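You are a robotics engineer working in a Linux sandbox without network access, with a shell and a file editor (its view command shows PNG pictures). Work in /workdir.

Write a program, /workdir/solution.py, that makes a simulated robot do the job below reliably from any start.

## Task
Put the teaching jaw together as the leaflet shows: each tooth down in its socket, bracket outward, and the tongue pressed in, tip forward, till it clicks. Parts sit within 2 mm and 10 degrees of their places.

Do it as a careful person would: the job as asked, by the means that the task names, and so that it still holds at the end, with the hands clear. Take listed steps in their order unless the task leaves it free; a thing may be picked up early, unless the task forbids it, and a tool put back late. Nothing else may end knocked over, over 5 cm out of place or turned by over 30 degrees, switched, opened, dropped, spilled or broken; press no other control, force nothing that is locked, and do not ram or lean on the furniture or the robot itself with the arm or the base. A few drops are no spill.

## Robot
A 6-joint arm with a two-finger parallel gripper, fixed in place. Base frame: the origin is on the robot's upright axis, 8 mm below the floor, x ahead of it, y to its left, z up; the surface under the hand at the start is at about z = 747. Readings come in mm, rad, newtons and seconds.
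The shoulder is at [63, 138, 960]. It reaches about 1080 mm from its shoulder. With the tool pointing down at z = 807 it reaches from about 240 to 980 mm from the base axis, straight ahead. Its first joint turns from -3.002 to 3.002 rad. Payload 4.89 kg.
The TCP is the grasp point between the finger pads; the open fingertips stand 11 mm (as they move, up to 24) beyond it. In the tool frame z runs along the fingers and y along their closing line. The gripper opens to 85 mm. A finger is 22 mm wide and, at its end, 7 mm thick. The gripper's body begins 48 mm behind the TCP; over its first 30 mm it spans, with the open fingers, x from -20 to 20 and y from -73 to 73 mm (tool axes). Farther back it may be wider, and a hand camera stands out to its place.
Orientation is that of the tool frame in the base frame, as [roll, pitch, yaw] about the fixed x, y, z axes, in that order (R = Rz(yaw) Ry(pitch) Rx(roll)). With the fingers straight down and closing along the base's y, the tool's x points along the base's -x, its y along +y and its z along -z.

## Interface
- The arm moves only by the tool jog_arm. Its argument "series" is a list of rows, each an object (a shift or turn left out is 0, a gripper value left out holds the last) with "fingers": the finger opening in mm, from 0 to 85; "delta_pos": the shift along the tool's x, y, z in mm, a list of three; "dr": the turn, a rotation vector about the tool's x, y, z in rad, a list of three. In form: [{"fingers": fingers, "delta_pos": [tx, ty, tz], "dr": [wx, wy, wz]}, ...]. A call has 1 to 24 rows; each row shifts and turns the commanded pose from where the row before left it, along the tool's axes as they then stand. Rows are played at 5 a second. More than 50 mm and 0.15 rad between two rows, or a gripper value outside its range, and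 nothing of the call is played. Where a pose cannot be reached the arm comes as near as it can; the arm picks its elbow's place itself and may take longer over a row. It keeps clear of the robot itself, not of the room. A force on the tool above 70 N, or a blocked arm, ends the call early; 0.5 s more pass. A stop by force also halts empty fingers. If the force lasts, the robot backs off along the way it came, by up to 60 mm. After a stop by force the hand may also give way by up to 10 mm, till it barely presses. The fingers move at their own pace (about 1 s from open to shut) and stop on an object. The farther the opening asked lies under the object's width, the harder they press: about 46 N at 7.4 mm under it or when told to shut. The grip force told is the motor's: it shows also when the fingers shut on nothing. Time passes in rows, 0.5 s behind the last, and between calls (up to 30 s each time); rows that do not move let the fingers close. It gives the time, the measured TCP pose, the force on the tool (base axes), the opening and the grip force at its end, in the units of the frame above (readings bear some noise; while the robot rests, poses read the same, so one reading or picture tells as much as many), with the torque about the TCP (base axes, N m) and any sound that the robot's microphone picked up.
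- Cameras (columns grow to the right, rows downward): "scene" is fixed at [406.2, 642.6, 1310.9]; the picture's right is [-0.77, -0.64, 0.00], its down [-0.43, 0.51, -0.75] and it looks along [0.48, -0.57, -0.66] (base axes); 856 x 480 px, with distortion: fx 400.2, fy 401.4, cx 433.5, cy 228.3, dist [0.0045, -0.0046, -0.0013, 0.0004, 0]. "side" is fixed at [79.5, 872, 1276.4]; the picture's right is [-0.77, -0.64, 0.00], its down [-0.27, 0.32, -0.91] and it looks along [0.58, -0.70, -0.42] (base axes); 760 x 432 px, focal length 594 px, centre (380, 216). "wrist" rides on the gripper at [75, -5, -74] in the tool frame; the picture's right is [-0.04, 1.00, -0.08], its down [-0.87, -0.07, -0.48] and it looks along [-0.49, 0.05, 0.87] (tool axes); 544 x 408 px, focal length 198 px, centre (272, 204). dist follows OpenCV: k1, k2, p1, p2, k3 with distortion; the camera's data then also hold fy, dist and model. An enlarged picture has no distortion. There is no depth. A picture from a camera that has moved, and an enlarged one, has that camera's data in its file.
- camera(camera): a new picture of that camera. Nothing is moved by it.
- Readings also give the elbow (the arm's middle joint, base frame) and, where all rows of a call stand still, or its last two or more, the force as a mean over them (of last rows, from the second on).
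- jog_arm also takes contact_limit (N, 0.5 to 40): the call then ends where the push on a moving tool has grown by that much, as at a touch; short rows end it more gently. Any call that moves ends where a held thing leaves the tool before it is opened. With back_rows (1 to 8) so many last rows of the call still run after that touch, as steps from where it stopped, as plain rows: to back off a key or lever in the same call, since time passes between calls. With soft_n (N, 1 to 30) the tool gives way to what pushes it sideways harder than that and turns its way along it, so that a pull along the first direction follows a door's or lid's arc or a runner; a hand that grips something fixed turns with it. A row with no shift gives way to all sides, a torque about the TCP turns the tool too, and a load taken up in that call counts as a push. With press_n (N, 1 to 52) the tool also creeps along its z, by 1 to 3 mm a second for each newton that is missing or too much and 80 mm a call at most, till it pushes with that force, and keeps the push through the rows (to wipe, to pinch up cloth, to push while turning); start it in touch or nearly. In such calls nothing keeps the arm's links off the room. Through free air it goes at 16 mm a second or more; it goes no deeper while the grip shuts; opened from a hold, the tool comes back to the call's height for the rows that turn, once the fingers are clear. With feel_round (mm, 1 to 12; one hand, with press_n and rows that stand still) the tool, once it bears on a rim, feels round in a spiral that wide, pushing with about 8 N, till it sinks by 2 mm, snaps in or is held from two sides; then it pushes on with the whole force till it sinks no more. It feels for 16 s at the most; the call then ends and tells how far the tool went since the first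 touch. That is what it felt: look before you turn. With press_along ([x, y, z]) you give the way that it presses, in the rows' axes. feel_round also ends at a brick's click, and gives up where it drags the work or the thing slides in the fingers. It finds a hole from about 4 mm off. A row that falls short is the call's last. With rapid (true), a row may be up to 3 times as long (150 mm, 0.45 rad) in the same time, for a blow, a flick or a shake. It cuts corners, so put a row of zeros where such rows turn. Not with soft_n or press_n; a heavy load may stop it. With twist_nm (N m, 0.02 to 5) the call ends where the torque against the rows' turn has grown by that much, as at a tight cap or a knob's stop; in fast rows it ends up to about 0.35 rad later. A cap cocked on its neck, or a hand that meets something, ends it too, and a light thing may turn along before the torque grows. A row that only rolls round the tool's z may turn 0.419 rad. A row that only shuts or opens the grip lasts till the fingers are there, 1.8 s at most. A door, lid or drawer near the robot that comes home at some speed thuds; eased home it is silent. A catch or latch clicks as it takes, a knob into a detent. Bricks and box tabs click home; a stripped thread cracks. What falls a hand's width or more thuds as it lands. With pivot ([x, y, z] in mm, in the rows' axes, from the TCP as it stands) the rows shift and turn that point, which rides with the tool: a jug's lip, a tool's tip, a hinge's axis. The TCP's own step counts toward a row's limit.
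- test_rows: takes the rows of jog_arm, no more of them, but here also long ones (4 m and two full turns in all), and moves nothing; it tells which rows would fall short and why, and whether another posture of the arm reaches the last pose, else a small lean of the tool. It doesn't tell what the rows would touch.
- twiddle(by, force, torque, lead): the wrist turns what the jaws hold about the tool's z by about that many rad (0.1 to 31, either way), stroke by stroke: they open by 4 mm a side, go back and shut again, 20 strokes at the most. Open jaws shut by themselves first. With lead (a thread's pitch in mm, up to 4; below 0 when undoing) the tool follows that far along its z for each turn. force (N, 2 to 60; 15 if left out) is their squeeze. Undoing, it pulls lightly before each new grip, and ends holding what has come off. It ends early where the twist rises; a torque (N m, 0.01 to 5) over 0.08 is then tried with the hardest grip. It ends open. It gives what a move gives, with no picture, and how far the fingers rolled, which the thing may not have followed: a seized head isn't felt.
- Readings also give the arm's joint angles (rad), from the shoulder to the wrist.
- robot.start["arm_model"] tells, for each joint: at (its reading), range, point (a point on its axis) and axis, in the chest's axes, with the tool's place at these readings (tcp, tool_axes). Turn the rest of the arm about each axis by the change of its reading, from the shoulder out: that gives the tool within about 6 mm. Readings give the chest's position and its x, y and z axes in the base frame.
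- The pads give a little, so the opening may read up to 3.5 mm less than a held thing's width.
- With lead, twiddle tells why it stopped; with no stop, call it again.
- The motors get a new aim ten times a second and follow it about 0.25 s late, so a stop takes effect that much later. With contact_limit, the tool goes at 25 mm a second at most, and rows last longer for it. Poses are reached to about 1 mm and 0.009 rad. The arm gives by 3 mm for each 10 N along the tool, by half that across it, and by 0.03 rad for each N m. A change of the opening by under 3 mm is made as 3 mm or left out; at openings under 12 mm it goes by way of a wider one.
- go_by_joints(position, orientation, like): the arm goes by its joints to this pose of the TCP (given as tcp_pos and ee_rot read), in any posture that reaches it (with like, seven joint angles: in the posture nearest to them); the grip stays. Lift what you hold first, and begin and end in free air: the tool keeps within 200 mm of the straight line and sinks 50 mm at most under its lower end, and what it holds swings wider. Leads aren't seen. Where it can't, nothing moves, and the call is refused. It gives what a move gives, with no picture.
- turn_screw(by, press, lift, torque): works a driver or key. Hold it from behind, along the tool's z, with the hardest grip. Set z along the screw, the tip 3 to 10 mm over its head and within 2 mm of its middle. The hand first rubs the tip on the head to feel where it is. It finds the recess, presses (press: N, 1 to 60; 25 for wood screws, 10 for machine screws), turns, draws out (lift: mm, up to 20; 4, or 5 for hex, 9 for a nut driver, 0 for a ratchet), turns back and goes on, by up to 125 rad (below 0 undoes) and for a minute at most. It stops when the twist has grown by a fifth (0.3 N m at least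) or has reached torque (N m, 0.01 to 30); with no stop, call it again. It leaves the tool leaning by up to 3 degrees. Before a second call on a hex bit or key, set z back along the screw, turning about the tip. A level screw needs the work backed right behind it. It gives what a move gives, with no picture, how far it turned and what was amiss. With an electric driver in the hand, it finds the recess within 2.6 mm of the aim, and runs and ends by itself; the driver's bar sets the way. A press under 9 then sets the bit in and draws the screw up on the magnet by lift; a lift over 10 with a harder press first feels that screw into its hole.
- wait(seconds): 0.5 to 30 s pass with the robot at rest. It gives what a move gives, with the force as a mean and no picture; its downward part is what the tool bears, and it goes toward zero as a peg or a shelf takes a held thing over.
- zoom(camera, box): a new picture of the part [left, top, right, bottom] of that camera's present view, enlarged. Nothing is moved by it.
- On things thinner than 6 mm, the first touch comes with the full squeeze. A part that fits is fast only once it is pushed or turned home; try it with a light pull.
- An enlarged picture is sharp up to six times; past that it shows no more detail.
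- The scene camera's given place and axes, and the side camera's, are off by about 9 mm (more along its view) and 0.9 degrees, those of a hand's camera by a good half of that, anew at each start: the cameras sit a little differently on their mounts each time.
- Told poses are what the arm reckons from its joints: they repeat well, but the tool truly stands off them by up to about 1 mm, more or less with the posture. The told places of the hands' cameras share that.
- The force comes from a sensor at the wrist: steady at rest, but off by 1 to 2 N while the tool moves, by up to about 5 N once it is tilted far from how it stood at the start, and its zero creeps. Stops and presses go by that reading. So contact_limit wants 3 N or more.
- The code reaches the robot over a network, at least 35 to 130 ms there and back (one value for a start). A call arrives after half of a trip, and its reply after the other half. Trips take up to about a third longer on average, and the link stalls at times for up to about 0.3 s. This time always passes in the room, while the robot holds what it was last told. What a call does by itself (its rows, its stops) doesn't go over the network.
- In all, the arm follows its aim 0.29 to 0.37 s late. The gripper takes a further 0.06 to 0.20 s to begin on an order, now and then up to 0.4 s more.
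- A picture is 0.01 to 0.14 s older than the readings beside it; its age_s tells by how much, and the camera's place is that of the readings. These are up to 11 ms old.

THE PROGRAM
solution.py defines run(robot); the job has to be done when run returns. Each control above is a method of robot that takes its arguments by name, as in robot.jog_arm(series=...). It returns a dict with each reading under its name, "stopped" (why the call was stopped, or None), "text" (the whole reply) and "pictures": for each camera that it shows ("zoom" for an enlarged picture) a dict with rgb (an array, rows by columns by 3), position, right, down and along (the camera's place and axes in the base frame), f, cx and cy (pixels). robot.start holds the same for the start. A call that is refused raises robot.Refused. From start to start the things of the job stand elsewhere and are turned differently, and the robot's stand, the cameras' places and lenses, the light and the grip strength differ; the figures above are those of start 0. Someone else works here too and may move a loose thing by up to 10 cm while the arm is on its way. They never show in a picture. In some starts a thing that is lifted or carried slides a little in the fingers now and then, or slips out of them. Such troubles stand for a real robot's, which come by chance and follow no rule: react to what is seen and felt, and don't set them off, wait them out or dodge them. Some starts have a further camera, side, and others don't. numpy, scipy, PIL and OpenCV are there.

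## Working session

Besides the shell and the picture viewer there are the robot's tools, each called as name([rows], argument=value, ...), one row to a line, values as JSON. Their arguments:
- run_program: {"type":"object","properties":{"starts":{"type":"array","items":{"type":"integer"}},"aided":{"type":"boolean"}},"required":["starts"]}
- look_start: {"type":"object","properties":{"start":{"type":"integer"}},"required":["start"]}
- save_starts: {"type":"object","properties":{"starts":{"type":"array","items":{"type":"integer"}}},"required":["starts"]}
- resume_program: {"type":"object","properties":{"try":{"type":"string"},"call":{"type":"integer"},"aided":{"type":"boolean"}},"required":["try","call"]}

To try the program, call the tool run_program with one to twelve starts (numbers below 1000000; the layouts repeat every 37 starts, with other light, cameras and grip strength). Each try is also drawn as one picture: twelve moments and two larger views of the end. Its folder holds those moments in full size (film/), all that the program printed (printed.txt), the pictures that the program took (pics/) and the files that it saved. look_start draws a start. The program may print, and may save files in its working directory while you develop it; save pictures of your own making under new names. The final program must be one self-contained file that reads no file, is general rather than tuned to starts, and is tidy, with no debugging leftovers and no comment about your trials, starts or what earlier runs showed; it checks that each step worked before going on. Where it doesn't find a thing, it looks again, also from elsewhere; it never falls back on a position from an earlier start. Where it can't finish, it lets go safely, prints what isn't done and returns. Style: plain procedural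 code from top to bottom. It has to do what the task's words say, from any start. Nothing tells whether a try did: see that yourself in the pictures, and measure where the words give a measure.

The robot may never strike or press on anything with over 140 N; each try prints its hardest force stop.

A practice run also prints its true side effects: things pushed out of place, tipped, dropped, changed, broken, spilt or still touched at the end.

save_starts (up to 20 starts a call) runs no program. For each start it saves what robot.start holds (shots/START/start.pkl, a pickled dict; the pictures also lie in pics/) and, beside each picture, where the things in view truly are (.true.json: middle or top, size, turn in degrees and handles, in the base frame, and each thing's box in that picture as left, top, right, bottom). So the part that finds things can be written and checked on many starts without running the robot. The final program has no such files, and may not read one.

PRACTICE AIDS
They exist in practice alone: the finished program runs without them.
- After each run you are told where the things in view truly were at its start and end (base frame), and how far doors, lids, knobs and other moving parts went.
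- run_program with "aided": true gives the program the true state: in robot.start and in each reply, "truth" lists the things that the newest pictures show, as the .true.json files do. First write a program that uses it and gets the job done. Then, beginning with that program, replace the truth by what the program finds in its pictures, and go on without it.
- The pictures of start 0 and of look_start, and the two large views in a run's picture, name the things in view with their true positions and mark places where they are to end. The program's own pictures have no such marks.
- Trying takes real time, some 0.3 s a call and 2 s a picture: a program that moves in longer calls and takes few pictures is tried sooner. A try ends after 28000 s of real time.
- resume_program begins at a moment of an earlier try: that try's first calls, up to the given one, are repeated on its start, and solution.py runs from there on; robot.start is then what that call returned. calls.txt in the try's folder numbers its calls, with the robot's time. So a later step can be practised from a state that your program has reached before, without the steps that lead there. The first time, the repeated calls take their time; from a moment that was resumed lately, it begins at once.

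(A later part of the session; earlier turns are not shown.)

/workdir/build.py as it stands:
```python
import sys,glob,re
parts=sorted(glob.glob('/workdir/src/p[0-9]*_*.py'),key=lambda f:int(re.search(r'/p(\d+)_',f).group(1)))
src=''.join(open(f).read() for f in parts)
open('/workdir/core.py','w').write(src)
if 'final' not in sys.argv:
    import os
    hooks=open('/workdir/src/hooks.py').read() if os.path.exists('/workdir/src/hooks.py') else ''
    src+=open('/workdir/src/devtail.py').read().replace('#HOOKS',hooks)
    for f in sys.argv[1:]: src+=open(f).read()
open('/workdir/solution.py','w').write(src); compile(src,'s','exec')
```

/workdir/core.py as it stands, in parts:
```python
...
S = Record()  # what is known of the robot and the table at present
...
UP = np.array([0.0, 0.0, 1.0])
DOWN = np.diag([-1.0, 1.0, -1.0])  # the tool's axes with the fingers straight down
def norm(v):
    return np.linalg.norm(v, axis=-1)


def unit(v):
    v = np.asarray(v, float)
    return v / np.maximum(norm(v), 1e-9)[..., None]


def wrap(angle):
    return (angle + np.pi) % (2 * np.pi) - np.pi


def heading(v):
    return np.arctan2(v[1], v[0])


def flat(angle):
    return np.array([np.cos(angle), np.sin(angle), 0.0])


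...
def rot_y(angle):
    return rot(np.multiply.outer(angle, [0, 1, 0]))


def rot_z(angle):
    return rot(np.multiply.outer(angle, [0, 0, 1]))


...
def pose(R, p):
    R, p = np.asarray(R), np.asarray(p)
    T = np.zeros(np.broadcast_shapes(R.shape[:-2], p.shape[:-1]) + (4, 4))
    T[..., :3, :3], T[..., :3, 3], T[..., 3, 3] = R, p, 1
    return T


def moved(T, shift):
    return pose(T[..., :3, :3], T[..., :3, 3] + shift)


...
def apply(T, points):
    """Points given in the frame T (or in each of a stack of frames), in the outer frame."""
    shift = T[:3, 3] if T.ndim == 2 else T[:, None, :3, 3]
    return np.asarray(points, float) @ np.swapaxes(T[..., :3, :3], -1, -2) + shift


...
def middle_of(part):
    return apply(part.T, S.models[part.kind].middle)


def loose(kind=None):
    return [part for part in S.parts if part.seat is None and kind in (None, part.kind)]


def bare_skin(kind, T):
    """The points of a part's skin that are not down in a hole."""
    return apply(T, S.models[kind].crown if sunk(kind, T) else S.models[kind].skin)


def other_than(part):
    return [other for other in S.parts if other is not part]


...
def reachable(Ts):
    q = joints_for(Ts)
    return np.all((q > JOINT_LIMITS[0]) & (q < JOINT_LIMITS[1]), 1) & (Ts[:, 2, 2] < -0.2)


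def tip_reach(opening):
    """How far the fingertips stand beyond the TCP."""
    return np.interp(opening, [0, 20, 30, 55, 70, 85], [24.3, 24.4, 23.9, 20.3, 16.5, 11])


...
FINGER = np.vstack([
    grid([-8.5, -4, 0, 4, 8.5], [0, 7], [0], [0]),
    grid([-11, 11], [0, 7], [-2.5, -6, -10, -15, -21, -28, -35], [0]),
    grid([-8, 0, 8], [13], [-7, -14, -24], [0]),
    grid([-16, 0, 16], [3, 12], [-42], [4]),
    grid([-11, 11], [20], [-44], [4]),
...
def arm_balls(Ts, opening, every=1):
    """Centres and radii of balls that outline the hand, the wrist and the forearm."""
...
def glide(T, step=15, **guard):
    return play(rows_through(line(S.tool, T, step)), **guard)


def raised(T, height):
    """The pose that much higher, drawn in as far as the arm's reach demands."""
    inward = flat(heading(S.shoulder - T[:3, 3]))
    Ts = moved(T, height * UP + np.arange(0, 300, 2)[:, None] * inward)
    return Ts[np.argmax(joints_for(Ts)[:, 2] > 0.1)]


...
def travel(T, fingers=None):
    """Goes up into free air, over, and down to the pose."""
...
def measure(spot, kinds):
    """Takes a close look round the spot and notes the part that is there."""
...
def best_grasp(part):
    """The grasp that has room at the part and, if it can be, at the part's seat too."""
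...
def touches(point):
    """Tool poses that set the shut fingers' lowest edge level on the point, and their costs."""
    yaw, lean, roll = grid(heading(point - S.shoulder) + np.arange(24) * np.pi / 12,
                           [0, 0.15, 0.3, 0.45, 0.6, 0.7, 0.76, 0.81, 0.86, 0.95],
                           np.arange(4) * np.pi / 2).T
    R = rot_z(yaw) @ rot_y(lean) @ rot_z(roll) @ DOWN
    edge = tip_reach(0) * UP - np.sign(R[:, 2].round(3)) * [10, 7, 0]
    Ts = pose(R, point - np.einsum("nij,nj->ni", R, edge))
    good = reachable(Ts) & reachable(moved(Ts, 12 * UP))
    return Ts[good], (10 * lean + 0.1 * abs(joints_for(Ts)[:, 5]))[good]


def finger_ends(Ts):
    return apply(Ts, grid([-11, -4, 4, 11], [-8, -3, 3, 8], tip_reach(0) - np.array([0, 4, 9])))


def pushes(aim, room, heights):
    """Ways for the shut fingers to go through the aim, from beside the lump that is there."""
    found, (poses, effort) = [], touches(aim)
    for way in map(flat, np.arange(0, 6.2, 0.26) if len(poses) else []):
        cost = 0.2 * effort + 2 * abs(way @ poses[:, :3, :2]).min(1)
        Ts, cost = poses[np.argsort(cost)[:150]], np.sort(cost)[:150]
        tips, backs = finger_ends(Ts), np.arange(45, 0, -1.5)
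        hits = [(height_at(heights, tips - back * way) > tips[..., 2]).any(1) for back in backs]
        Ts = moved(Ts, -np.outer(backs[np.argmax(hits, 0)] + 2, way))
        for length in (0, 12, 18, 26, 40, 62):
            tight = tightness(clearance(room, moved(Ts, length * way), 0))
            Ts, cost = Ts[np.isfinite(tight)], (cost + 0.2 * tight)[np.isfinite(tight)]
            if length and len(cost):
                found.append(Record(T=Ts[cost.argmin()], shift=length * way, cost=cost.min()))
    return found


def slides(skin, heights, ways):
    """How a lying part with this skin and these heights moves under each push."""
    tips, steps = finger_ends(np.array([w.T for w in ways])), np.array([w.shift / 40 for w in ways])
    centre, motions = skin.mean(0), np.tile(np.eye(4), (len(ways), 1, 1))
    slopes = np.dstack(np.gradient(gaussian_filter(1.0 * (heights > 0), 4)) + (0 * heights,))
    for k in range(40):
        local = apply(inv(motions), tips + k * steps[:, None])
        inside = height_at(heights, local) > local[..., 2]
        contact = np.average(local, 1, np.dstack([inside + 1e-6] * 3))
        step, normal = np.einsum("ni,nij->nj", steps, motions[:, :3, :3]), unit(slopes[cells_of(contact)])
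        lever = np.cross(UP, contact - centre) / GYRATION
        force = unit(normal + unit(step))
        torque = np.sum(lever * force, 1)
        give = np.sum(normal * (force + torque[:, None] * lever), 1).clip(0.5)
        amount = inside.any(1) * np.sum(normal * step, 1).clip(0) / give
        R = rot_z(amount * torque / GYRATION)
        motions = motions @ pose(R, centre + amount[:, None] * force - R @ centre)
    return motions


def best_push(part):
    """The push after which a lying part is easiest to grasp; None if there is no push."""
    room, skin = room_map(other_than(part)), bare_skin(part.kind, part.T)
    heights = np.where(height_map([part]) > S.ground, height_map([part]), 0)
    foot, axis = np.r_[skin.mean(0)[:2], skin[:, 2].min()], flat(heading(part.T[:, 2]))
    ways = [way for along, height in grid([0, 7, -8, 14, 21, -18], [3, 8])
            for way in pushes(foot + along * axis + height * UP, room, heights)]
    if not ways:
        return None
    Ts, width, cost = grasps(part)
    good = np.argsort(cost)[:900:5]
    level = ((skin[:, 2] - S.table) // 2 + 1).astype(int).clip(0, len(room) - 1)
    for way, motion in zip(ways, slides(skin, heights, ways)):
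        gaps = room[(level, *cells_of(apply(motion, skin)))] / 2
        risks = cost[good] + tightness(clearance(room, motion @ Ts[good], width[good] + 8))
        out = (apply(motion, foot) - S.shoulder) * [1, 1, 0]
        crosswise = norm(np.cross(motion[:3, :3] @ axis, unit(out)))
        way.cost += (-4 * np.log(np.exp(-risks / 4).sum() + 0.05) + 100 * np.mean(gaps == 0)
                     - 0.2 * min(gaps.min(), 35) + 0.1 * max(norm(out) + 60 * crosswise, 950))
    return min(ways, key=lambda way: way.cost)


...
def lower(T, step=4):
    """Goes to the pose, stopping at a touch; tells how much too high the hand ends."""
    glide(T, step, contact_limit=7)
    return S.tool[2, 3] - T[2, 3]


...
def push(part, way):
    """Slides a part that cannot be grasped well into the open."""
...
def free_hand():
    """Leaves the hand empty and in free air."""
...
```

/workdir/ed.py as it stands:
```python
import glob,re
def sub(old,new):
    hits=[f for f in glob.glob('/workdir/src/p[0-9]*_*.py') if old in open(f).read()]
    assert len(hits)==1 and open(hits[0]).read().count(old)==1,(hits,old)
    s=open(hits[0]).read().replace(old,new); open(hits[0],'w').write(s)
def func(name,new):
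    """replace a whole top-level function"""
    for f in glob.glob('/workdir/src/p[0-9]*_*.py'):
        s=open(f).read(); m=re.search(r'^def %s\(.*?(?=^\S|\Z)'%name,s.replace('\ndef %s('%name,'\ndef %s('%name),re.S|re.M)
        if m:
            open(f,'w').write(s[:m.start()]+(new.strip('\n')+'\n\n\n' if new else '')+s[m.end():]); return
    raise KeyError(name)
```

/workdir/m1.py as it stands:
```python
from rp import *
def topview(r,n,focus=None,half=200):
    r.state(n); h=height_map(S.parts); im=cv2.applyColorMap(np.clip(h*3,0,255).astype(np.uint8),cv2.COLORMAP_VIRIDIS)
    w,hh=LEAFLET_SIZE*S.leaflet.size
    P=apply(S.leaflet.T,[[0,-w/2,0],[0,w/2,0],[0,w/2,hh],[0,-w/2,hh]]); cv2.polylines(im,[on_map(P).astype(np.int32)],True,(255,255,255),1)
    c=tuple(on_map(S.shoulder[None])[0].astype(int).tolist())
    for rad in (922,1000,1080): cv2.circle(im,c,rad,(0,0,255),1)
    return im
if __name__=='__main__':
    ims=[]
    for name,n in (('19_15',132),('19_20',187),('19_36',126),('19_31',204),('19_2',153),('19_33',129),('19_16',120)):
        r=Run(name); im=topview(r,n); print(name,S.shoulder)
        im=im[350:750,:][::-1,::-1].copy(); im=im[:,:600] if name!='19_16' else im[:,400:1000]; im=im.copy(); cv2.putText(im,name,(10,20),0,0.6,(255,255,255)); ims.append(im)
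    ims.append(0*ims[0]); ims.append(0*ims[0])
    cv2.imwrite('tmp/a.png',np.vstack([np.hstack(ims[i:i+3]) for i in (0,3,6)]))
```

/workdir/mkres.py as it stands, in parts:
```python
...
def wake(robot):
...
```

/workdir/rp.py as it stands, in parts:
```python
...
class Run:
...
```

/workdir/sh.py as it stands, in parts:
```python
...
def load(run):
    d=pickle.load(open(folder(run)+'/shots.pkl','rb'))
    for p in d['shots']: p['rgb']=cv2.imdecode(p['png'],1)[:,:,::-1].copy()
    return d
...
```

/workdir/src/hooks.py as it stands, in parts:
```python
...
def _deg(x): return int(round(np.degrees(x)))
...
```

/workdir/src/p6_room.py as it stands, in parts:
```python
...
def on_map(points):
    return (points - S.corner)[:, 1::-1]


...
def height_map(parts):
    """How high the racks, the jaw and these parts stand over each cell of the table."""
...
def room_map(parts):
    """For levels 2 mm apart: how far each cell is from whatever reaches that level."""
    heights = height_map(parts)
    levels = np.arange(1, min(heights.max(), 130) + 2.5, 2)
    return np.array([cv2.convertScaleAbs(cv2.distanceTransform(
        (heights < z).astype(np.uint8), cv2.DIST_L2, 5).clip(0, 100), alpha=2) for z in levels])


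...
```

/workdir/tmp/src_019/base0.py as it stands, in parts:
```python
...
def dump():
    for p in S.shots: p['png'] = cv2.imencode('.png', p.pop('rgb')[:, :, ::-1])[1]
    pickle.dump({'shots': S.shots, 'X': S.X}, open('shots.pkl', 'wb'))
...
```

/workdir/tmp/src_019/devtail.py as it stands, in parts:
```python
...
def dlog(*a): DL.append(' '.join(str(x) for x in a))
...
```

View /workdir/tmp/a.png

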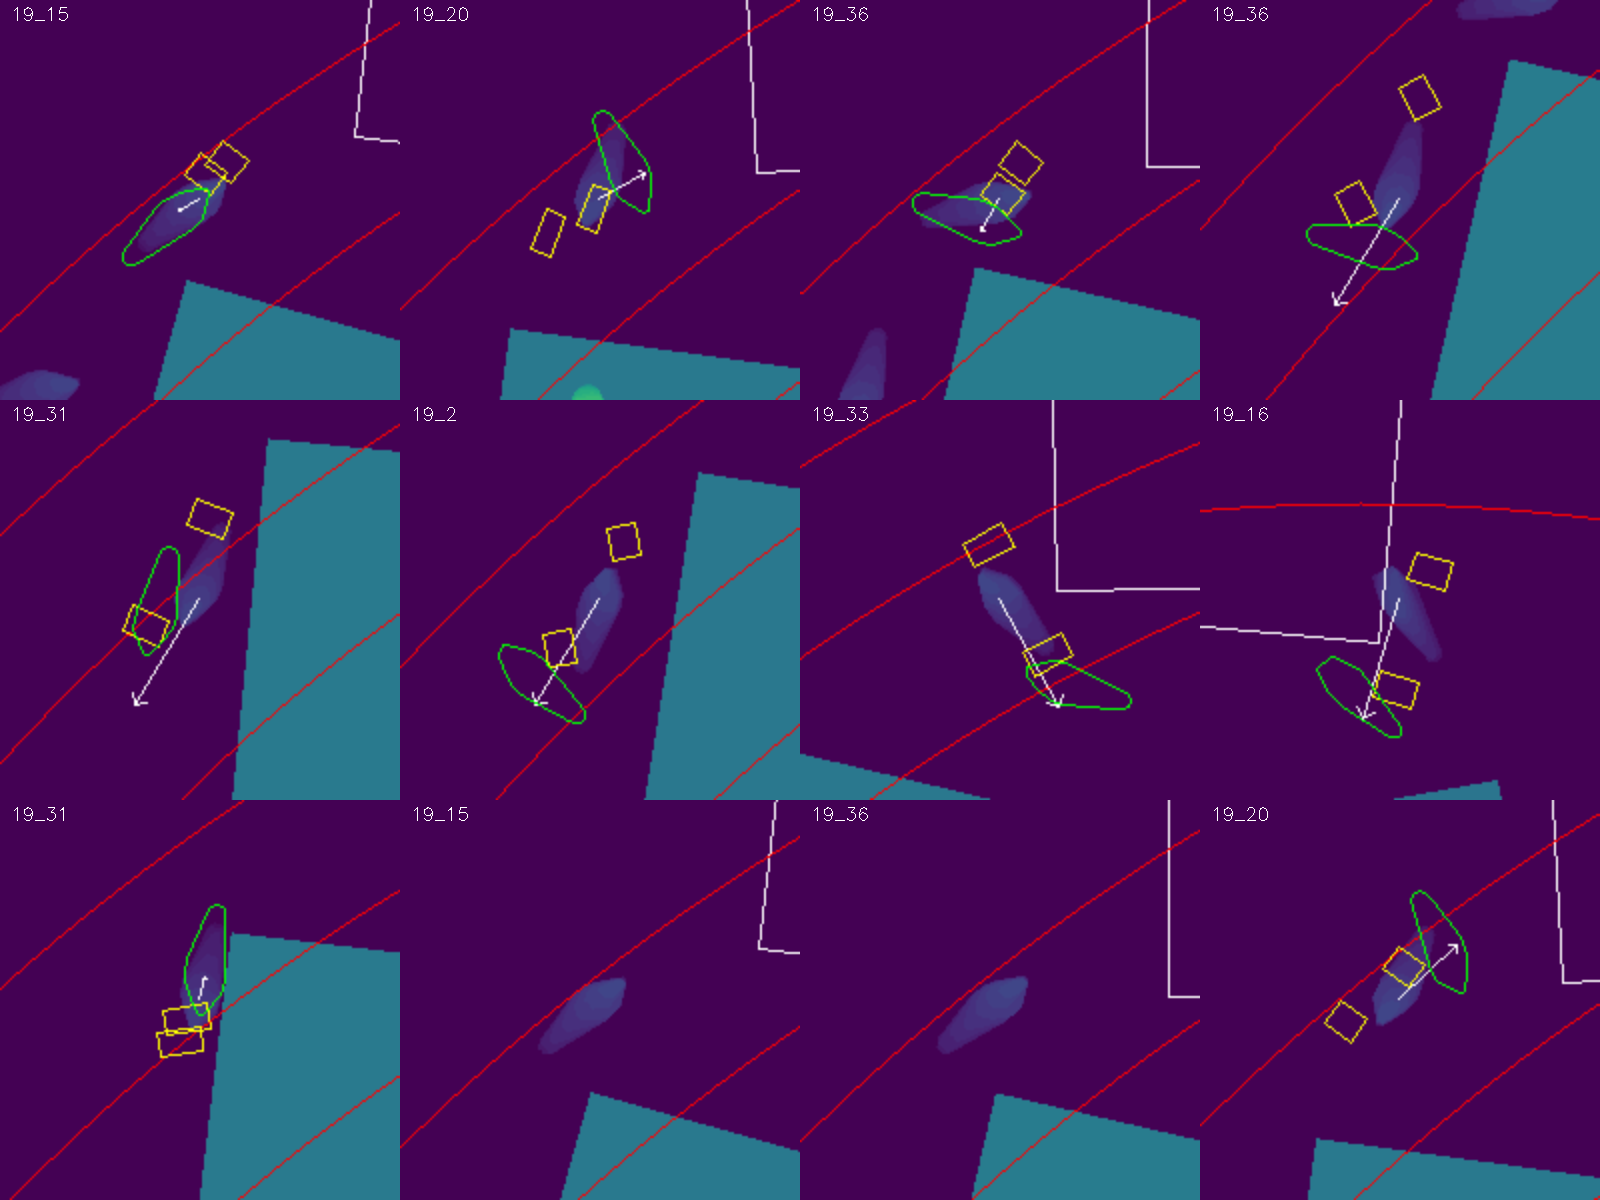

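```bash
cd /workdir && cat > e.py <<'E'
from ed import *
sub('''        tips, backs = finger_ends(Ts), np.arange(45, 0, -1.5)''','''        tips, backs = finger_ends(Ts) + 2 * UP, np.arange(50, 0, -1)''')
sub("backs[np.argmax(hits, 0)] + 2, way","backs[np.argmax(hits, 0)] + 1.5, way")
sub("[0, 7, -8, 14, 21, -18], [3, 8]","[0, 7, -8, 14, 21, -18], [3, 7, 10]")
sub("[0, 0.15, 0.3, 0.45, 0.6, 0.7, 0.76, 0.81, 0.86, 0.95]","[0, 0.15, 0.3, 0.4, *np.arange(0.5, 0.95, 0.04)]")
sub('''def slides(skin, heights, ways):
    """How a lying part with this skin and these heights moves under each push."""
    tips, steps = finger_ends(np.array([w.T for w in ways])), np.array([w.shift / 40 for w in ways])
''','''def slides(skin, heights, ways, astray):
    """How a lying part moves under each push, if the fingers pass that far to the side."""
    steps = np.array([way.shift / 40 for way in ways])
    tips = finger_ends(moved(np.array([way.T for way in ways]), astray * np.cross(UP, unit(steps))))
''')
sub('''    for way, motion in zip(ways, slides(skin, heights, ways)):
''','''    motions = np.vstack([slides(skin, heights, ways, astray) for astray in (-2.5, 2.5)])
    for way, motion in zip(ways + ways, motions):
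''')
E
python3 e.py && python3 build.py && cat > m7.py <<'E'
from m1 import *
ims=[]; rng=np.random.default_rng(int(sys.argv[1]))
cases=(('19_15',131,(898,656)),('19_15',131,(803,732)),('19_20',186,(887,658)),('19_36',125,(886,649)),('19_36',136,(782,717)),('19_31',203,(814,641)),('19_2',152,(834,687)),('19_16',119,(934,-18)),('19_31',247,(859,621)),('19_15',161,(905,660)),('19_36',170,(900,660)),('19_20',207,(892,662)))
for name,n,near in cases:
    r=Run(name); im=topview(r,n); im=cv2.resize(im,None,fx=2,fy=2)
    part=min(loose(),key=lambda p:norm(middle_of(p)[:2]-near)); c=2*on_map(middle_of(part)[None])[0].astype(int); out=[]
    for k in range(6):
        g=best_grasp(part); out.append('[%.0f] %s'%(norm((middle_of(part)-S.shoulder)[:2]),g and '%.1f'%g.risk))
        if g and g.risk<8+k: break
        t=time.time(); w=best_push(part)
        if not w: out.append('STUCK'); break
        out.append('lean %.0f %.0fs'%(np.degrees(np.arccos(-w.T[2,2])),time.time()-t))
        hs=np.where(height_map([part])>S.ground,height_map([part]),0); part.T=slides(bare_skin(part.kind,part.T),hs,[w],rng.normal()*2)[0]@part.T
        col=[(0,255,0),(0,255,255),(0,128,255),(255,0,255),(255,255,0),(255,255,255)][k]
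        cv2.polylines(im,[cv2.convexHull((2*on_map(bare_skin(part.kind,part.T))).round().astype(np.int32))],True,col,1)
        p=apply(w.T,[0,0,24.3]); a,b=(2*on_map(np.array([p,p+w.shift]))).astype(int); cv2.arrowedLine(im,tuple(a.tolist()),tuple(b.tolist()),col,1)
    print(name,' '.join(out))
    im=np.pad(im,((400,400),(400,400),(0,0)))[c[1]+200:c[1]+600,c[0]+200:c[0]+600][::-1,::-1].copy(); cv2.putText(im,name,(10,20),0,0.6,(255,255,255)); ims.append(im)
cv2.imwrite('tmp/a.png',np.vstack([np.hstack(ims[i:i+4]) for i in (0,4,8)]))
E
python3 m7.py 0
```

```text
19_15 [1064] None lean 42 4s [1074] None lean 45 3s [1074] None lean 45 4s [1074] None lean 45 4s [1074] None lean 45 3s [1074] None lean 45 4s
19_15 [1043] 5.2
19_20 [1057] 10.8 lean 36 5s [1055] 2.0
19_36 [1051] None lean 42 7s [1042] None lean 31 7s [1040] 40.2 lean 45 6s [1040] 40.2 lean 45 6s [1040] 40.2 lean 45 6s [1040] 40.2 lean 45 6s
19_36 [1018] 35.1 lean 33 10s [1015] 3.4
19_31 [990] 9.1 lean 23 11s [984] 1.7
19_2 [1036] None lean 31 10s [1038] 2.7
19_16 [875] 34.1 lean 0 10s [881] 7.7
19_31 [1012] None lean 29 8s [1012] None lean 29 8s [1012] None lean 29 8s [1012] None lean 29 8s [1012] None lean 29 8s [1012] None lean 29 8s
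19_15 [1070] None STUCK
19_36 [1068] None lean 45 4s [1068] None lean 45 4s [1068] None lean 45 4s [1068] None lean 45 4s [1068] None lean 45 4s [1068] None lean 45 4s
19_20 [1063] None lean 42 5s [1057] 11.6 lean 38 6s [1056] 4.3
```

View /workdir/tmp/a.png

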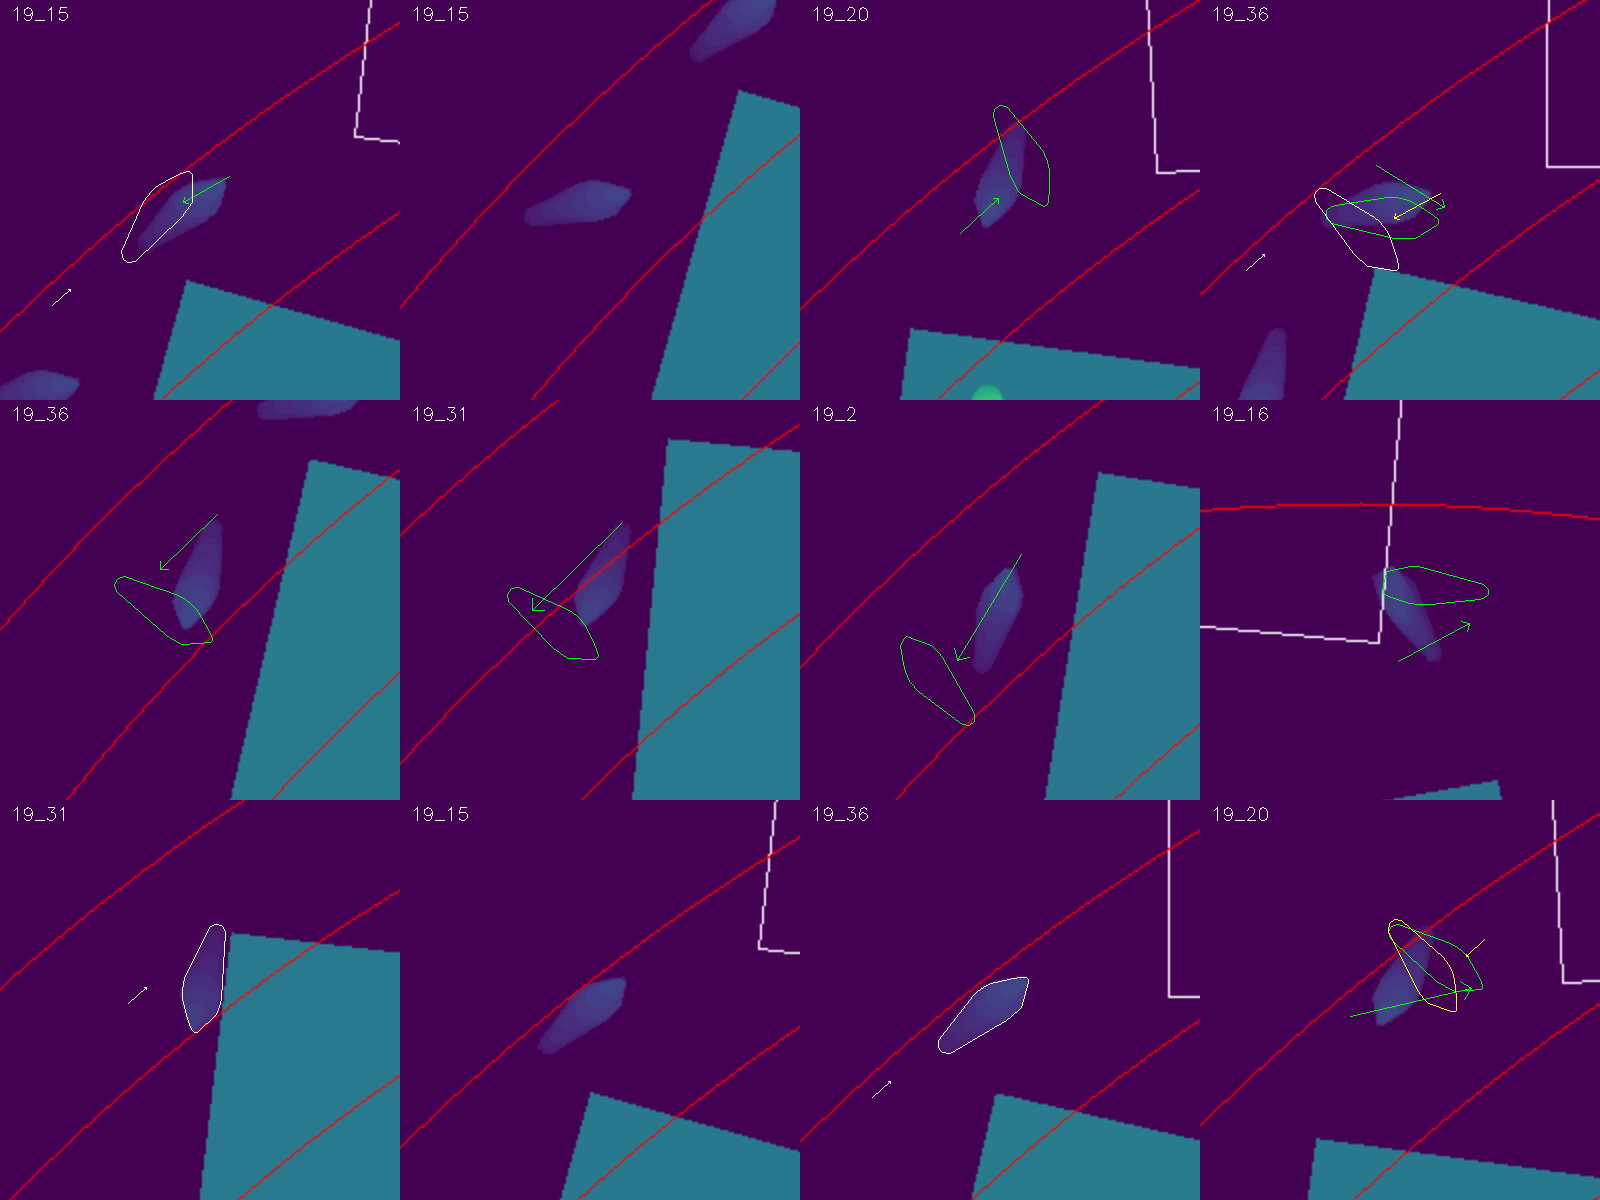

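```bash
cd /workdir && cat > m3.py <<'E'
from m1 import *
for name,n,near in (('19_15',131,(898,656)),('19_36',125,(886,649))):
    r=Run(name); im=topview(r,n); part=min(loose(),key=lambda p:norm(middle_of(p)[:2]-near)); H=height_map(other_than(part))
    ii=np.argwhere(H>0)[::7]; P=np.c_[ii,H[ii[:,0],ii[:,1]]]+S.corner
    a=heading(middle_of(part)-S.shoulder)
    for lean in (0.78,0.82,0.86,0.9,0.95):
      for dy in (0,0.2,0.4):
        R=rot_z(a+np.pi+dy)@rot_y(lean)@DOWN; edge=tip_reach(0)*UP-np.sign(R[2].round(3))*[10,7,0]
        ds=np.arange(1030,1100,0.5); Q=S.shoulder*[1,1,0]+ds[:,None]*flat(a)+(S.table+9)*UP
        Ts=pose(R,Q-R@edge); ok=reachable(Ts); T=Ts[ok][-1:]
        c,rad=arm_balls(T,0); c=c[0]; gap=np.array([min(norm(P-x).min(),x[2]-S.table) for x in c])-rad
        print(name,lean,dy,'reach',ds[ok].max(),'finger %.0f'%gap[:2*len(FINGER)][rad[:2*len(FINGER)]>0].min(),'palm',gap[2*len(FINGER):-8].round(),'arm',gap[-8:].round())
E
python3 m3.py; python3 - <<'E'
import pickle,numpy as np
s=pickle.load(open('/workdir/shots/0/start.pkl','rb'))
for j in s['arm_model']['joints'] if 'joints' in s['arm_model'] else [s['arm_model']]: print(j)
E
```

```text
{'at': [-0.01955, 0.15917, 0.0, 1.73398, 1.89229, 1.57184, -0.0192], 'range': [[-2.96706, 2.96706], [-1.65806, 1.95477], [0.0, 0.0], [0.03491, 2.86234], [-1.15192, 4.76475], [-2.96706, 2.96706], [-3.05433, 3.05433]], 'point': [[60.0, 0.0, 0.0], [62.7, 138.0, 0.0], [62.7, 138.0, 0.0], [127.5, 5.7, 419.6], [499.2, -1.6, 295.5], [501.7, 125.4, 295.5], [601.6, 123.4, 195.4]], 'axis': [[0.0, 0.0, 1.0], [0.0195, 0.9998, 0.0], [0.0, 0.0, 0.0], [0.0195, 0.9998, 0.0], [-0.0195, -0.9998, 0.0], [-0.9998, 0.0195, 0.0008], [-0.0008, -0.001, -1.0]], 'slides': [False, False, False, False, False, False, False], 'tcp': [601.5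, 123.2, 53.4], 'tool_axes': [[-1.0, 0.0004, 0.0008], [0.0004, 1.0, -0.001], [-0.0008, -0.001, -1.0]]}Traceback (most recent call last):
  File "/workdir/m3.py", line 11, in <module>
    c,rad=arm_balls(T,0); c=c[0]; gap=np.array([min(norm(P-x).min(),x[2]-S.table) for x in c])-rad
          ~~~~~~~~~^^^^^
  File "/workdir/core.py", line 319, in arm_balls
    np.r_[hand[0, :, 3], [47] * len(arm)])
          ~~~~^^^^^^^^^
IndexError: index 0 is out of bounds for axis 0 with size 0
```

```bash
cd /workdir && sed -i 's/for dy in (0,0.2,0.4):/for dy in (-0.2,-0.1,0,0.1,0.2,0.3,0.4):/; s/ok=reachable(Ts); T=Ts\[ok\]\[-1:\]/ok=joints_for(Ts)[:,2]>0.16; T=Ts[ok][-1:]/; s/ds\[ok\].max(),/ds[ok].max(),"q6 %.2f"%joints_for(T)[0,5],/; s/(0.78,0.82,0.86,0.9,0.95)/(0.78,0.84,0.9)/; s/,(.19_36.,125,(886,649)))/,)/' m3.py && python3 m3.py
```

```text
19_15 0.78 -0.2 reach 1066.5 q6 -3.08 finger 4 palm [ 26.  26.  35.  22.  46.  71.  89. 125. 100. 106.] arm [55. 39. 17. 15. 26. 33. 54. 41.]
19_15 0.78 -0.1 reach 1070.0 q6 3.12 finger 6 palm [ 26.  26.  41.  22.  46.  71.  89. 124. 101. 106.] arm [57. 30. 14. 19. 32. 30. 50. 44.]
19_15 0.78 0 reach 1071.5 q6 3.03 finger 5 palm [ 26.  27.  47.  22.  46.  71.  89. 121. 101. 107.] arm [51. 23. 14. 24. 40. 29. 50. 38.]
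19_15 0.78 0.1 reach 1071.0 q6 2.95 finger 5 palm [ 26.  28.  52.  22.  46.  71.  89. 114. 102. 107.] arm [41. 19. 16. 31. 46. 31. 52. 26.]
19_15 0.78 0.2 reach 1069.5 q6 2.86 finger 5 palm [ 26.  30.  58.  22.  46.  71.  89. 108. 102. 108.] arm [34. 17. 21. 41. 44. 36. 55. 16.]
19_15 0.78 0.3 reach 1066.5 q6 2.76 finger 6 palm [ 26.  31.  60.  22.  46.  71.  89. 103. 101. 109.] arm [29. 19. 27. 52. 41. 38. 59. 10.]
19_15 0.78 0.4 reach 1061.5 q6 2.67 finger 6 palm [ 26.  32.  60.  24.  47.  71.  88.  99. 101. 109.] arm [27. 22. 35. 51. 40. 41. 67.  8.]
19_15 0.84 -0.2 reach 1072.0 q6 -3.08 finger 6 palm [ 22.  22.  32.  15.  40.  63.  80. 113.  98. 103.] arm [40. 29.  3. -1. 12. 19. 44. 26.]
19_15 0.84 -0.1 reach 1075.0 q6 3.12 finger 6 palm [ 22.  22.  38.  15.  40.  63.  80. 113.  99. 103.] arm [42. 18. -1.  5. 20. 18. 41. 30.]
19_15 0.84 0 reach 1076.5 q6 3.04 finger 4 palm [ 22.  23.  45.  15.  40.  63.  80. 110. 100. 103.] arm [41.  9. -1. 12. 30. 17. 41. 28.]
19_15 0.84 0.1 reach 1076.5 q6 2.96 finger 4 palm [ 22.  25.  51.  15.  40.  63.  80. 102. 100. 103.] arm [29.  4.  1. 21. 34. 19. 42. 15.]
19_15 0.84 0.2 reach 1075.0 q6 2.87 finger 5 palm [ 22.  27.  57.  15.  40.  63.  80.  96. 100. 104.] arm [20.  2.  8. 32. 30. 23. 45.  3.]
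19_15 0.84 0.3 reach 1071.5 q6 2.78 finger 5 palm [ 22.  29.  57.  16.  40.  63.  80.  89. 100. 105.] arm [13.  4. 16. 39. 26. 24. 51. -6.]
19_15 0.84 0.4 reach 1066.5 q6 2.69 finger 6 palm [ 22.  30.  57.  19.  42.  64.  77.  85. 100. 106.] arm [10.  8. 26. 37. 25. 28. 57. -9.]
19_15 0.9 -0.2 reach 1075.5 q6 -3.08 finger 3 palm [ 18.  18.  28.   8.  33.  55.  70. 101.  96.  98.] arm [ 25.  21. -11. -16.  -1.   6.  36.  11.]
19_15 0.9 -0.1 reach 1079.0 q6 3.12 finger 3 palm [ 18.  18.  35.   8.  33.  55.  70. 101.  97.  98.] arm [ 28.   7. -16.  -9.   8.   5.  32.  16.]
19_15 0.9 0 reach 1081.0 q6 3.05 finger 3 palm [18. 20. 42.  8. 33. 55. 70. 97. 98. 98.] arm [ 32.  -4. -17.   1.  21.   3.  30.  22.]
19_15 0.9 0.1 reach 1080.5 q6 2.97 finger 3 palm [18. 21. 49.  8. 33. 55. 70. 88. 98. 99.] arm [ 18. -12. -13.  13.  22.   6.  33.   5.]
19_15 0.9 0.2 reach 1079.0 q6 2.89 finger 4 palm [ 18.  23.  53.   8.  33.  55.  70.  82.  98. 100.] arm [  7. -14.  -4.  21.  16.   9.  37.  -9.]
19_15 0.9 0.3 reach 1075.0 q6 2.80 finger 5 palm [ 18.  25.  53.  10.  34.  55.  70.  75.  99. 100.] arm [ -3. -12.   6.  23.  11.  11.  44. -20.]
19_15 0.9 0.4 reach 1070.0 q6 2.71 finger 5 palm [ 18.  27.  53.  14.  36.  56.  66.  71.  99. 101.] arm [ -7.  -6.  18.  24.  10.  15.  49. -25.]
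```

```bash
cd /workdir && cat > e.py <<'E'
from ed import *
sub('''        Ts = moved(Ts, -np.outer(backs[np.argmax(hits, 0)] + 1.5, way))
''','''        Ts = moved(Ts, -np.outer(backs[np.argmax(hits, 0)] + 1.5, way))
        Ts, cost = Ts[np.any(hits, 0)], cost[np.any(hits, 0)]
''')
E
python3 e.py; cat > src/x_drag.py <<'E'

_touches = touches
def touches(point):
    Ts, cost = _touches(point)
    want = unit(flat(heading(point - S.shoulder)) * np.sin(0.72) - UP * np.cos(0.72))
    ok = (norm(Ts[:, :3, 2] - want) < 0.25) & (abs(Ts[:, 2, 1]) < 0.1) & (Ts[:, 2, 2] > -0.8)
    return Ts[ok], cost[ok]
def _rr(robot):
    wake(robot); free_hand(); rng = np.random.default_rng(1); X = []
    part = min(loose('incisor'), key=lambda p: norm(middle_of(p)[:2] - (555, 204)))
    home = np.array([490., 220])
    for k in range(40):
        room, skin = room_map(other_than(part)), bare_skin(part.kind, part.T)
        heights = np.where(height_map([part]) > S.ground, height_map([part]), 0)
        foot, axis = np.r_[skin.mean(0)[:2], skin[:, 2].min()], flat(heading(part.T[:, 2]))
        height = rng.choice([3, 7, 10])
        ways = [w for along in [0, 7, -8, 14, 21, -18] for w in pushes(foot + along * axis + height * UP, room, heights) if 15 < norm(w.shift) < 50]
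        d = norm(apply(slides(skin, heights, ways, 0), foot[None])[:, 0, :2] - home)
        way = ways[np.argmin(np.maximum(d, 35) + 10 * rng.random(len(d)))]
        travel(raised(way.T, 75), 0); lower(raised(way.T, 25), 5); short = lower(way.T, 2.5)
        stop = glide(moved(S.tool, way.shift), 4, contact_limit=4); end = S.tool
        glide(raised(S.tool, 45), 8)
        M = slides(skin, heights, [way], 0)[0]
        S.parts = other_than(part); new = measure(apply(M, middle_of(part)), ['incisor'])
        dlog('XP h', height, 'rel %d len %d' % (_deg(wrap(heading(way.shift) - heading(axis))), norm(way.shift)), 'short %.1f' % short, stop, 'pred', (apply(M, middle_of(part)) - middle_of(part))[:2], _deg(heading(M[:, 0])), 'real', (middle_of(new) - middle_of(part))[:2], _deg(wrap(heading(new.T[:, 2]) - heading(axis))), 'up', new.T[2, :3])
        X.append((part.T, way, end, new.T)); pickle.dump(X, open('xp.pkl', 'wb'))
        part = new
E
python3 mkres.py 19_15:62 src/x_drag.py
```

```text
019_start15 130 241.5 s zoom ['measure', 'close_looks', 'look', 'photo']
```

resume_program(try="019_start15", call=130, aided=true)

```text
start 15: the program ran to its end; ended at 1421 s after 445 calls; force stops 0; side effects: none; picture: runs/022_start15/film.png
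truly, at the start (base frame, mm): teaching jaw middle [707.0, 364.0, 762.0], turned -102.0 degrees; incisor middle [890.0, 665.0, 742.0], turned -26.0 degrees; incisor middle [800.0, 743.0, 742.0], turned -51.0 degrees; incisor middle [555.0, 204.0, 742.0], turned 114.0 degrees; incisor middle [737.0, 167.0, 772.0], turned 91.0 degrees; canine tooth middle [756.0, 643.0, 775.0], turned -125.0 degrees; canine tooth middle [672.0, 114.0, 775.0], turned 88.0 degrees; premolar middle [700.0, 659.0, 770.0], turned 74.0 degrees; premolar middle [542.0, 312.0, 745.0], turned 180.0 degrees; premolar middle [740.0, 585.0, 770.0], turned 74.0 degrees; premolar middle [851.0, 253.0, 745.0], turned 102.0 degrees; large molar middle [520.0, 509.0, 762.0], turned 30.0 degrees; large molar middle [730.0, 107.0, 771.0], turned -7.0 degrees; small molar middle [679.0, 174.0, 769.0], turned -89.0 degrees; small molar middle [683.0, 601.0, 770.0], turned 84.0 degrees; model tongue middle [790.0, 96.0, 778.0], turned 175.0 degrees
truly, at the end (base frame, mm): teaching jaw middle [707.0, 364.0, 762.0], turned -102.0 degrees; incisor middle [890.0, 665.0, 742.0], turned -26.0 degrees; incisor middle [800.0, 743.0, 742.0], turned -51.0 degrees; incisor middle [498.0, 236.0, 742.0], turned 9.0 degrees; incisor middle [737.0, 167.0, 772.0], turned 91.0 degrees; canine tooth middle [756.0, 643.0, 775.0], turned -125.0 degrees; canine tooth middle [672.0, 114.0, 775.0], turned 88.0 degrees; premolar middle [700.0, 659.0, 770.0], turned 74.0 degrees; premolar middle [542.0, 312.0, 745.0], turned 180.0 degrees; premolar middle [740.0, 585.0, 770.0], turned 74.0 degrees; premolar middle [851.0, 253.0, 745.0], turned 102.0 degrees; large molar middle [520.0, 509.0, 762.0], turned 30.0 degrees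; large molar middle [730.0, 107.0, 771.0], turned -7.0 degrees; small molar middle [679.0, 174.0, 769.0], turned -89.0 degrees; small molar middle [683.0, 601.0, 770.0], turned 84.0 degrees; model tongue middle [790.0, 96.0, 778.0], turned 175.0 degrees
```

```bash
cd /workdir && grep "XP\|Error" runs/022_start15/dlog.txt | cut -c4-220
```

```text
h 7 rel 102 len 40 short 0.1 True pred [-34.2  -1.5] -12 real [-22.9  -5.6] 6 up [-1.   0.   0.1]
h 7 rel 52 len 40 short 0.5 True pred [-7.1  8. ] -75 real [-10.6  10.6] -6 up [-1.   0.   0.1]
h 7 rel 87 len 26 short -0.4 False pred [-24.2   3. ] -7 real [-27.   -2.4] 23 up [-1.   0.   0.1]
h 3 rel 154 len 40 short -0.2 False pred [-12.4 -29.6] 35 real [ -2.  -34.5] 14 up [-1.  -0.3  0.1]
h 7 rel -24 len 18 short 0.1 False pred [ 2.6 11. ] 0 real [ 0.1 10.5] 0 up [-1.  -0.3  0.1]
h 3 rel 21 len 40 short -0.3 False pred [-14.7   9.9] -48 real [-22.7  -5.8] 9 up [-1.   0.1  0.1]
h 7 rel -18 len 18 short 0.3 False pred [-2.7  4.6] 22 real [-5.8 13.4] -2 up [-1.   0.   0.1]
h 3 rel -16 len 40 short -0.4 False pred [-0.9 21.1] 5 real [-3.3 23.5] -3 up [-1.   0.   0.1]
h 7 rel -28 len 26 short 0.2 False pred [ 4.9 12.9] -12 real [ 4.9 14.4] -9 up [-1.   0.   0.1]
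h 7 rel 71 len 25 short 0.3 False pred [-12.3 -11.1] 38 real [-19.1  -7.8] -5 up [-1.   0.1  0.1]
h 10 rel -88 len 18 short 0.2 False pred [14.5  9. ] 0 real [15.9  6.8] -13 up [-1.   0.   0.1]
h 7 rel -137 len 26 short 0.0 False pred [ 3.1 -1.2] 17 real [18.6 -2.6] -7 up [-1.   0.   0.1]
h 3 rel 51 len 18 short 0.4 False pred [-7.3  5.1] -25 real [-9.3  3.2] -10 up [-1.   0.   0.1]
h 7 rel -13 len 26 short -0.1 False pred [8.9 8.5] 2 real [12.8 12.7] -7 up [-1.   0.   0.1]
h 3 rel 172 len 26 short -0.1 False pred [-11.  -13.7] 21 real [-11.3 -19.6] -16 up [-1.   0.1  0.1]
h 7 rel -98 len 40 short -0.0 False pred [ 11.5 -13.2] -45 real [  8.3 -13.5] -46 up [-1.   0.   0.1]
h 10 rel -5 len 26 short 1.1 True pred [ 3.1 -0.2] -1 real [7.9 1.1] -1 up [-1.   0.   0.1]
h 10 rel -140 len 18 short 0.2 False pred [ -7.3 -10.4] -33 real [-10.7  -9. ] -26 up [-1.   0.   0.1]
h 3 rel -129 len 18 short -0.2 True pred [ -9.9 -13.6] -25 real [ -6.7 -11.3] 0 up [-1.   0.   0.1]
h 7 rel 97 len 40 short -0.1 True pred [-9.9 29.2] 67 real [0.4 5.9] 0 up [-1.   0.   0.1]
h 10 rel 8 len 40 short 0.8 True pred [4.7 3.1] 2 real [22.6  0.2] 0 up [-1.   0.   0.1]
h 10 rel 171 len 25 short 0.0 False pred [-13.2  10.3] 20 real [-4.8  7.9] 4 up [-1.  -0.3  0.1]
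h 10 rel -133 len 26 short 0.0 False pred [-14.5 -18.3] -40 real [ -6.1 -17.3] -5 up [-1.   0.   0.1]
h 3 rel 53 len 40 short 0.3 True pred [9.8 3.4] -75 real [9.5 8.8] 2 up [-1.   0.   0.1]
h 7 rel 126 len 26 short -0.2 False pred [-9.2 21. ] 41 real [-3.6 17.1] 8 up [-1.  -0.3  0.1]
h 10 rel 43 len 17 short -0.0 False pred [ 2.5 12.8] 23 real [2.6 8.9] 1 up [-1.  -0.3  0.1]
h 10 rel 13 len 18 short 0.3 False pred [7.7 5.2] -7 real [11.5  3.9] 1 up [-1.  -0.3  0.1]
h 7 rel 146 len 26 short 0.7 False pred [-6.1 10.8] 7 real [-1.3  1.8] 0 up [-1.   0.   0.1]
h 7 rel 56 len 18 short -0.0 True pred [ 5.5 16.4] 4 real [ 6.7 11.5] 2 up [-1.   0.   0.1]
h 3 rel 158 len 18 short -0.4 False pred [-10.    7.6] 21 real [-7.1  9.5] 13 up [-1.  -0.3  0.1]
h 10 rel -81 len 18 short 0.9 False pred [ 4.3 -6.1] 32 real [ 1.1 -2.7] -2 up [-1.   0.   0.1]
h 7 rel -79 len 26 short -0.1 False pred [ 10.9 -22.3] 3 real [  9.6 -21.8] -9 up [-1.   0.   0.1]
h 10 rel -40 len 40 short -0.6 False pred [  9.8 -17.9] -16 real [ 28.3 -24.6] -9 up [-1.   0.   0.1]
h 7 rel -179 len 18 short -0.2 False pred [-15.4   0.7] -5 real [-19.5  -0.2] -5 up [-1.   0.   0.1]
h 10 rel -26 len 18 short -0.2 False pred [ 3.5 -8.5] -7 real [ 10.9 -11.1] -4 up [-1.   0.   0.1]
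h 7 rel 115 len 26 short 0.9 False pred [-3.4 24.4] 27 real [-0.9 18.4] 8 up [-1.  -0.3  0.1]
h 3 rel -178 len 26 short 4.2 False pred [-24.    1.3] -14 real [-24.   -0.2] -17 up [-1.   0.   0.1]
h 7 rel 20 len 18 short 0.4 False pred [ 7.1 -0.3] -23 real [14.3 -0.8] -1 up [-1.   0.   0.1]
h 10 rel 140 len 18 short 0.2 False pred [-2.5 13.6] 21 real [0.1 6.4] -2 up [-1.   0.   0.1]
h 3 rel 172 len 18 short 0.1 False pred [-11.1   9.3] 12 real [-13.5  12.1] 9 up [-1.   0.   0.1]
```

```bash
cd /workdir && ls && wc -l src/*.py && ls runs | tail -30
```

```text
build.py
c1.py
c2.py
c3.py
cal.pkl
cal5.pkl
cal6.pkl
core.py
dev.py
dev0.py
e.py
ed.py
g1.py
items.pkl
items2.pkl
j1.py
j2.py
j3.py
j4.py
j5.py
j6.py
k1.py
k2.py
k3.py
k4.py
k5.py
k6.py
k7.py
l1.py
l2.py
l3.py
leaf.pkl
m1.py
m2.py
m3.py
m4.py
m5.py
m6.py
m7.py
mkres.py
mont.py
pics
rp.py
runs
sh.py
shapes.pkl
shots
solution.py
src
start0
summ.sh
t1.py
t2.py
t3.py
t4.py
tab.py
tmp
    94 src/base0.py
    46 src/devtail.py
    23 src/e1.py
    28 src/e2.py
    38 src/e3.py
    40 src/e4.py
    53 src/e5.py
    63 src/e6.py
    49 src/e7.py
    92 src/f_tmp.py
    52 src/hooks.py
    51 src/p10_run.py
   107 src/p1_geom.py
   137 src/p2_parts.py
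   187 src/p3_arm.py
   114 src/p4_pics.py
   143 src/p5_jaw.py
    99 src/p6_room.py
   271 src/p7_fit.py
   201 src/p8_plan.py
   271 src/p9_do.py
    46 src/v_tmp.py
    27 src/x_drag.py
  2232 total
013_start17
013_start23
013_start29
013_start6
014_start23
015_start23
016_start12
016_start16
016_start21
017_start0
017_start12
017_start21
018_start0
018_start12
018_start21
018_start3
019_start11
019_start15
019_start16
019_start2
019_start20
019_start28
019_start29
019_start31
019_start33
019_start36
019_start6
020_start15
021_start15
022_start15
```

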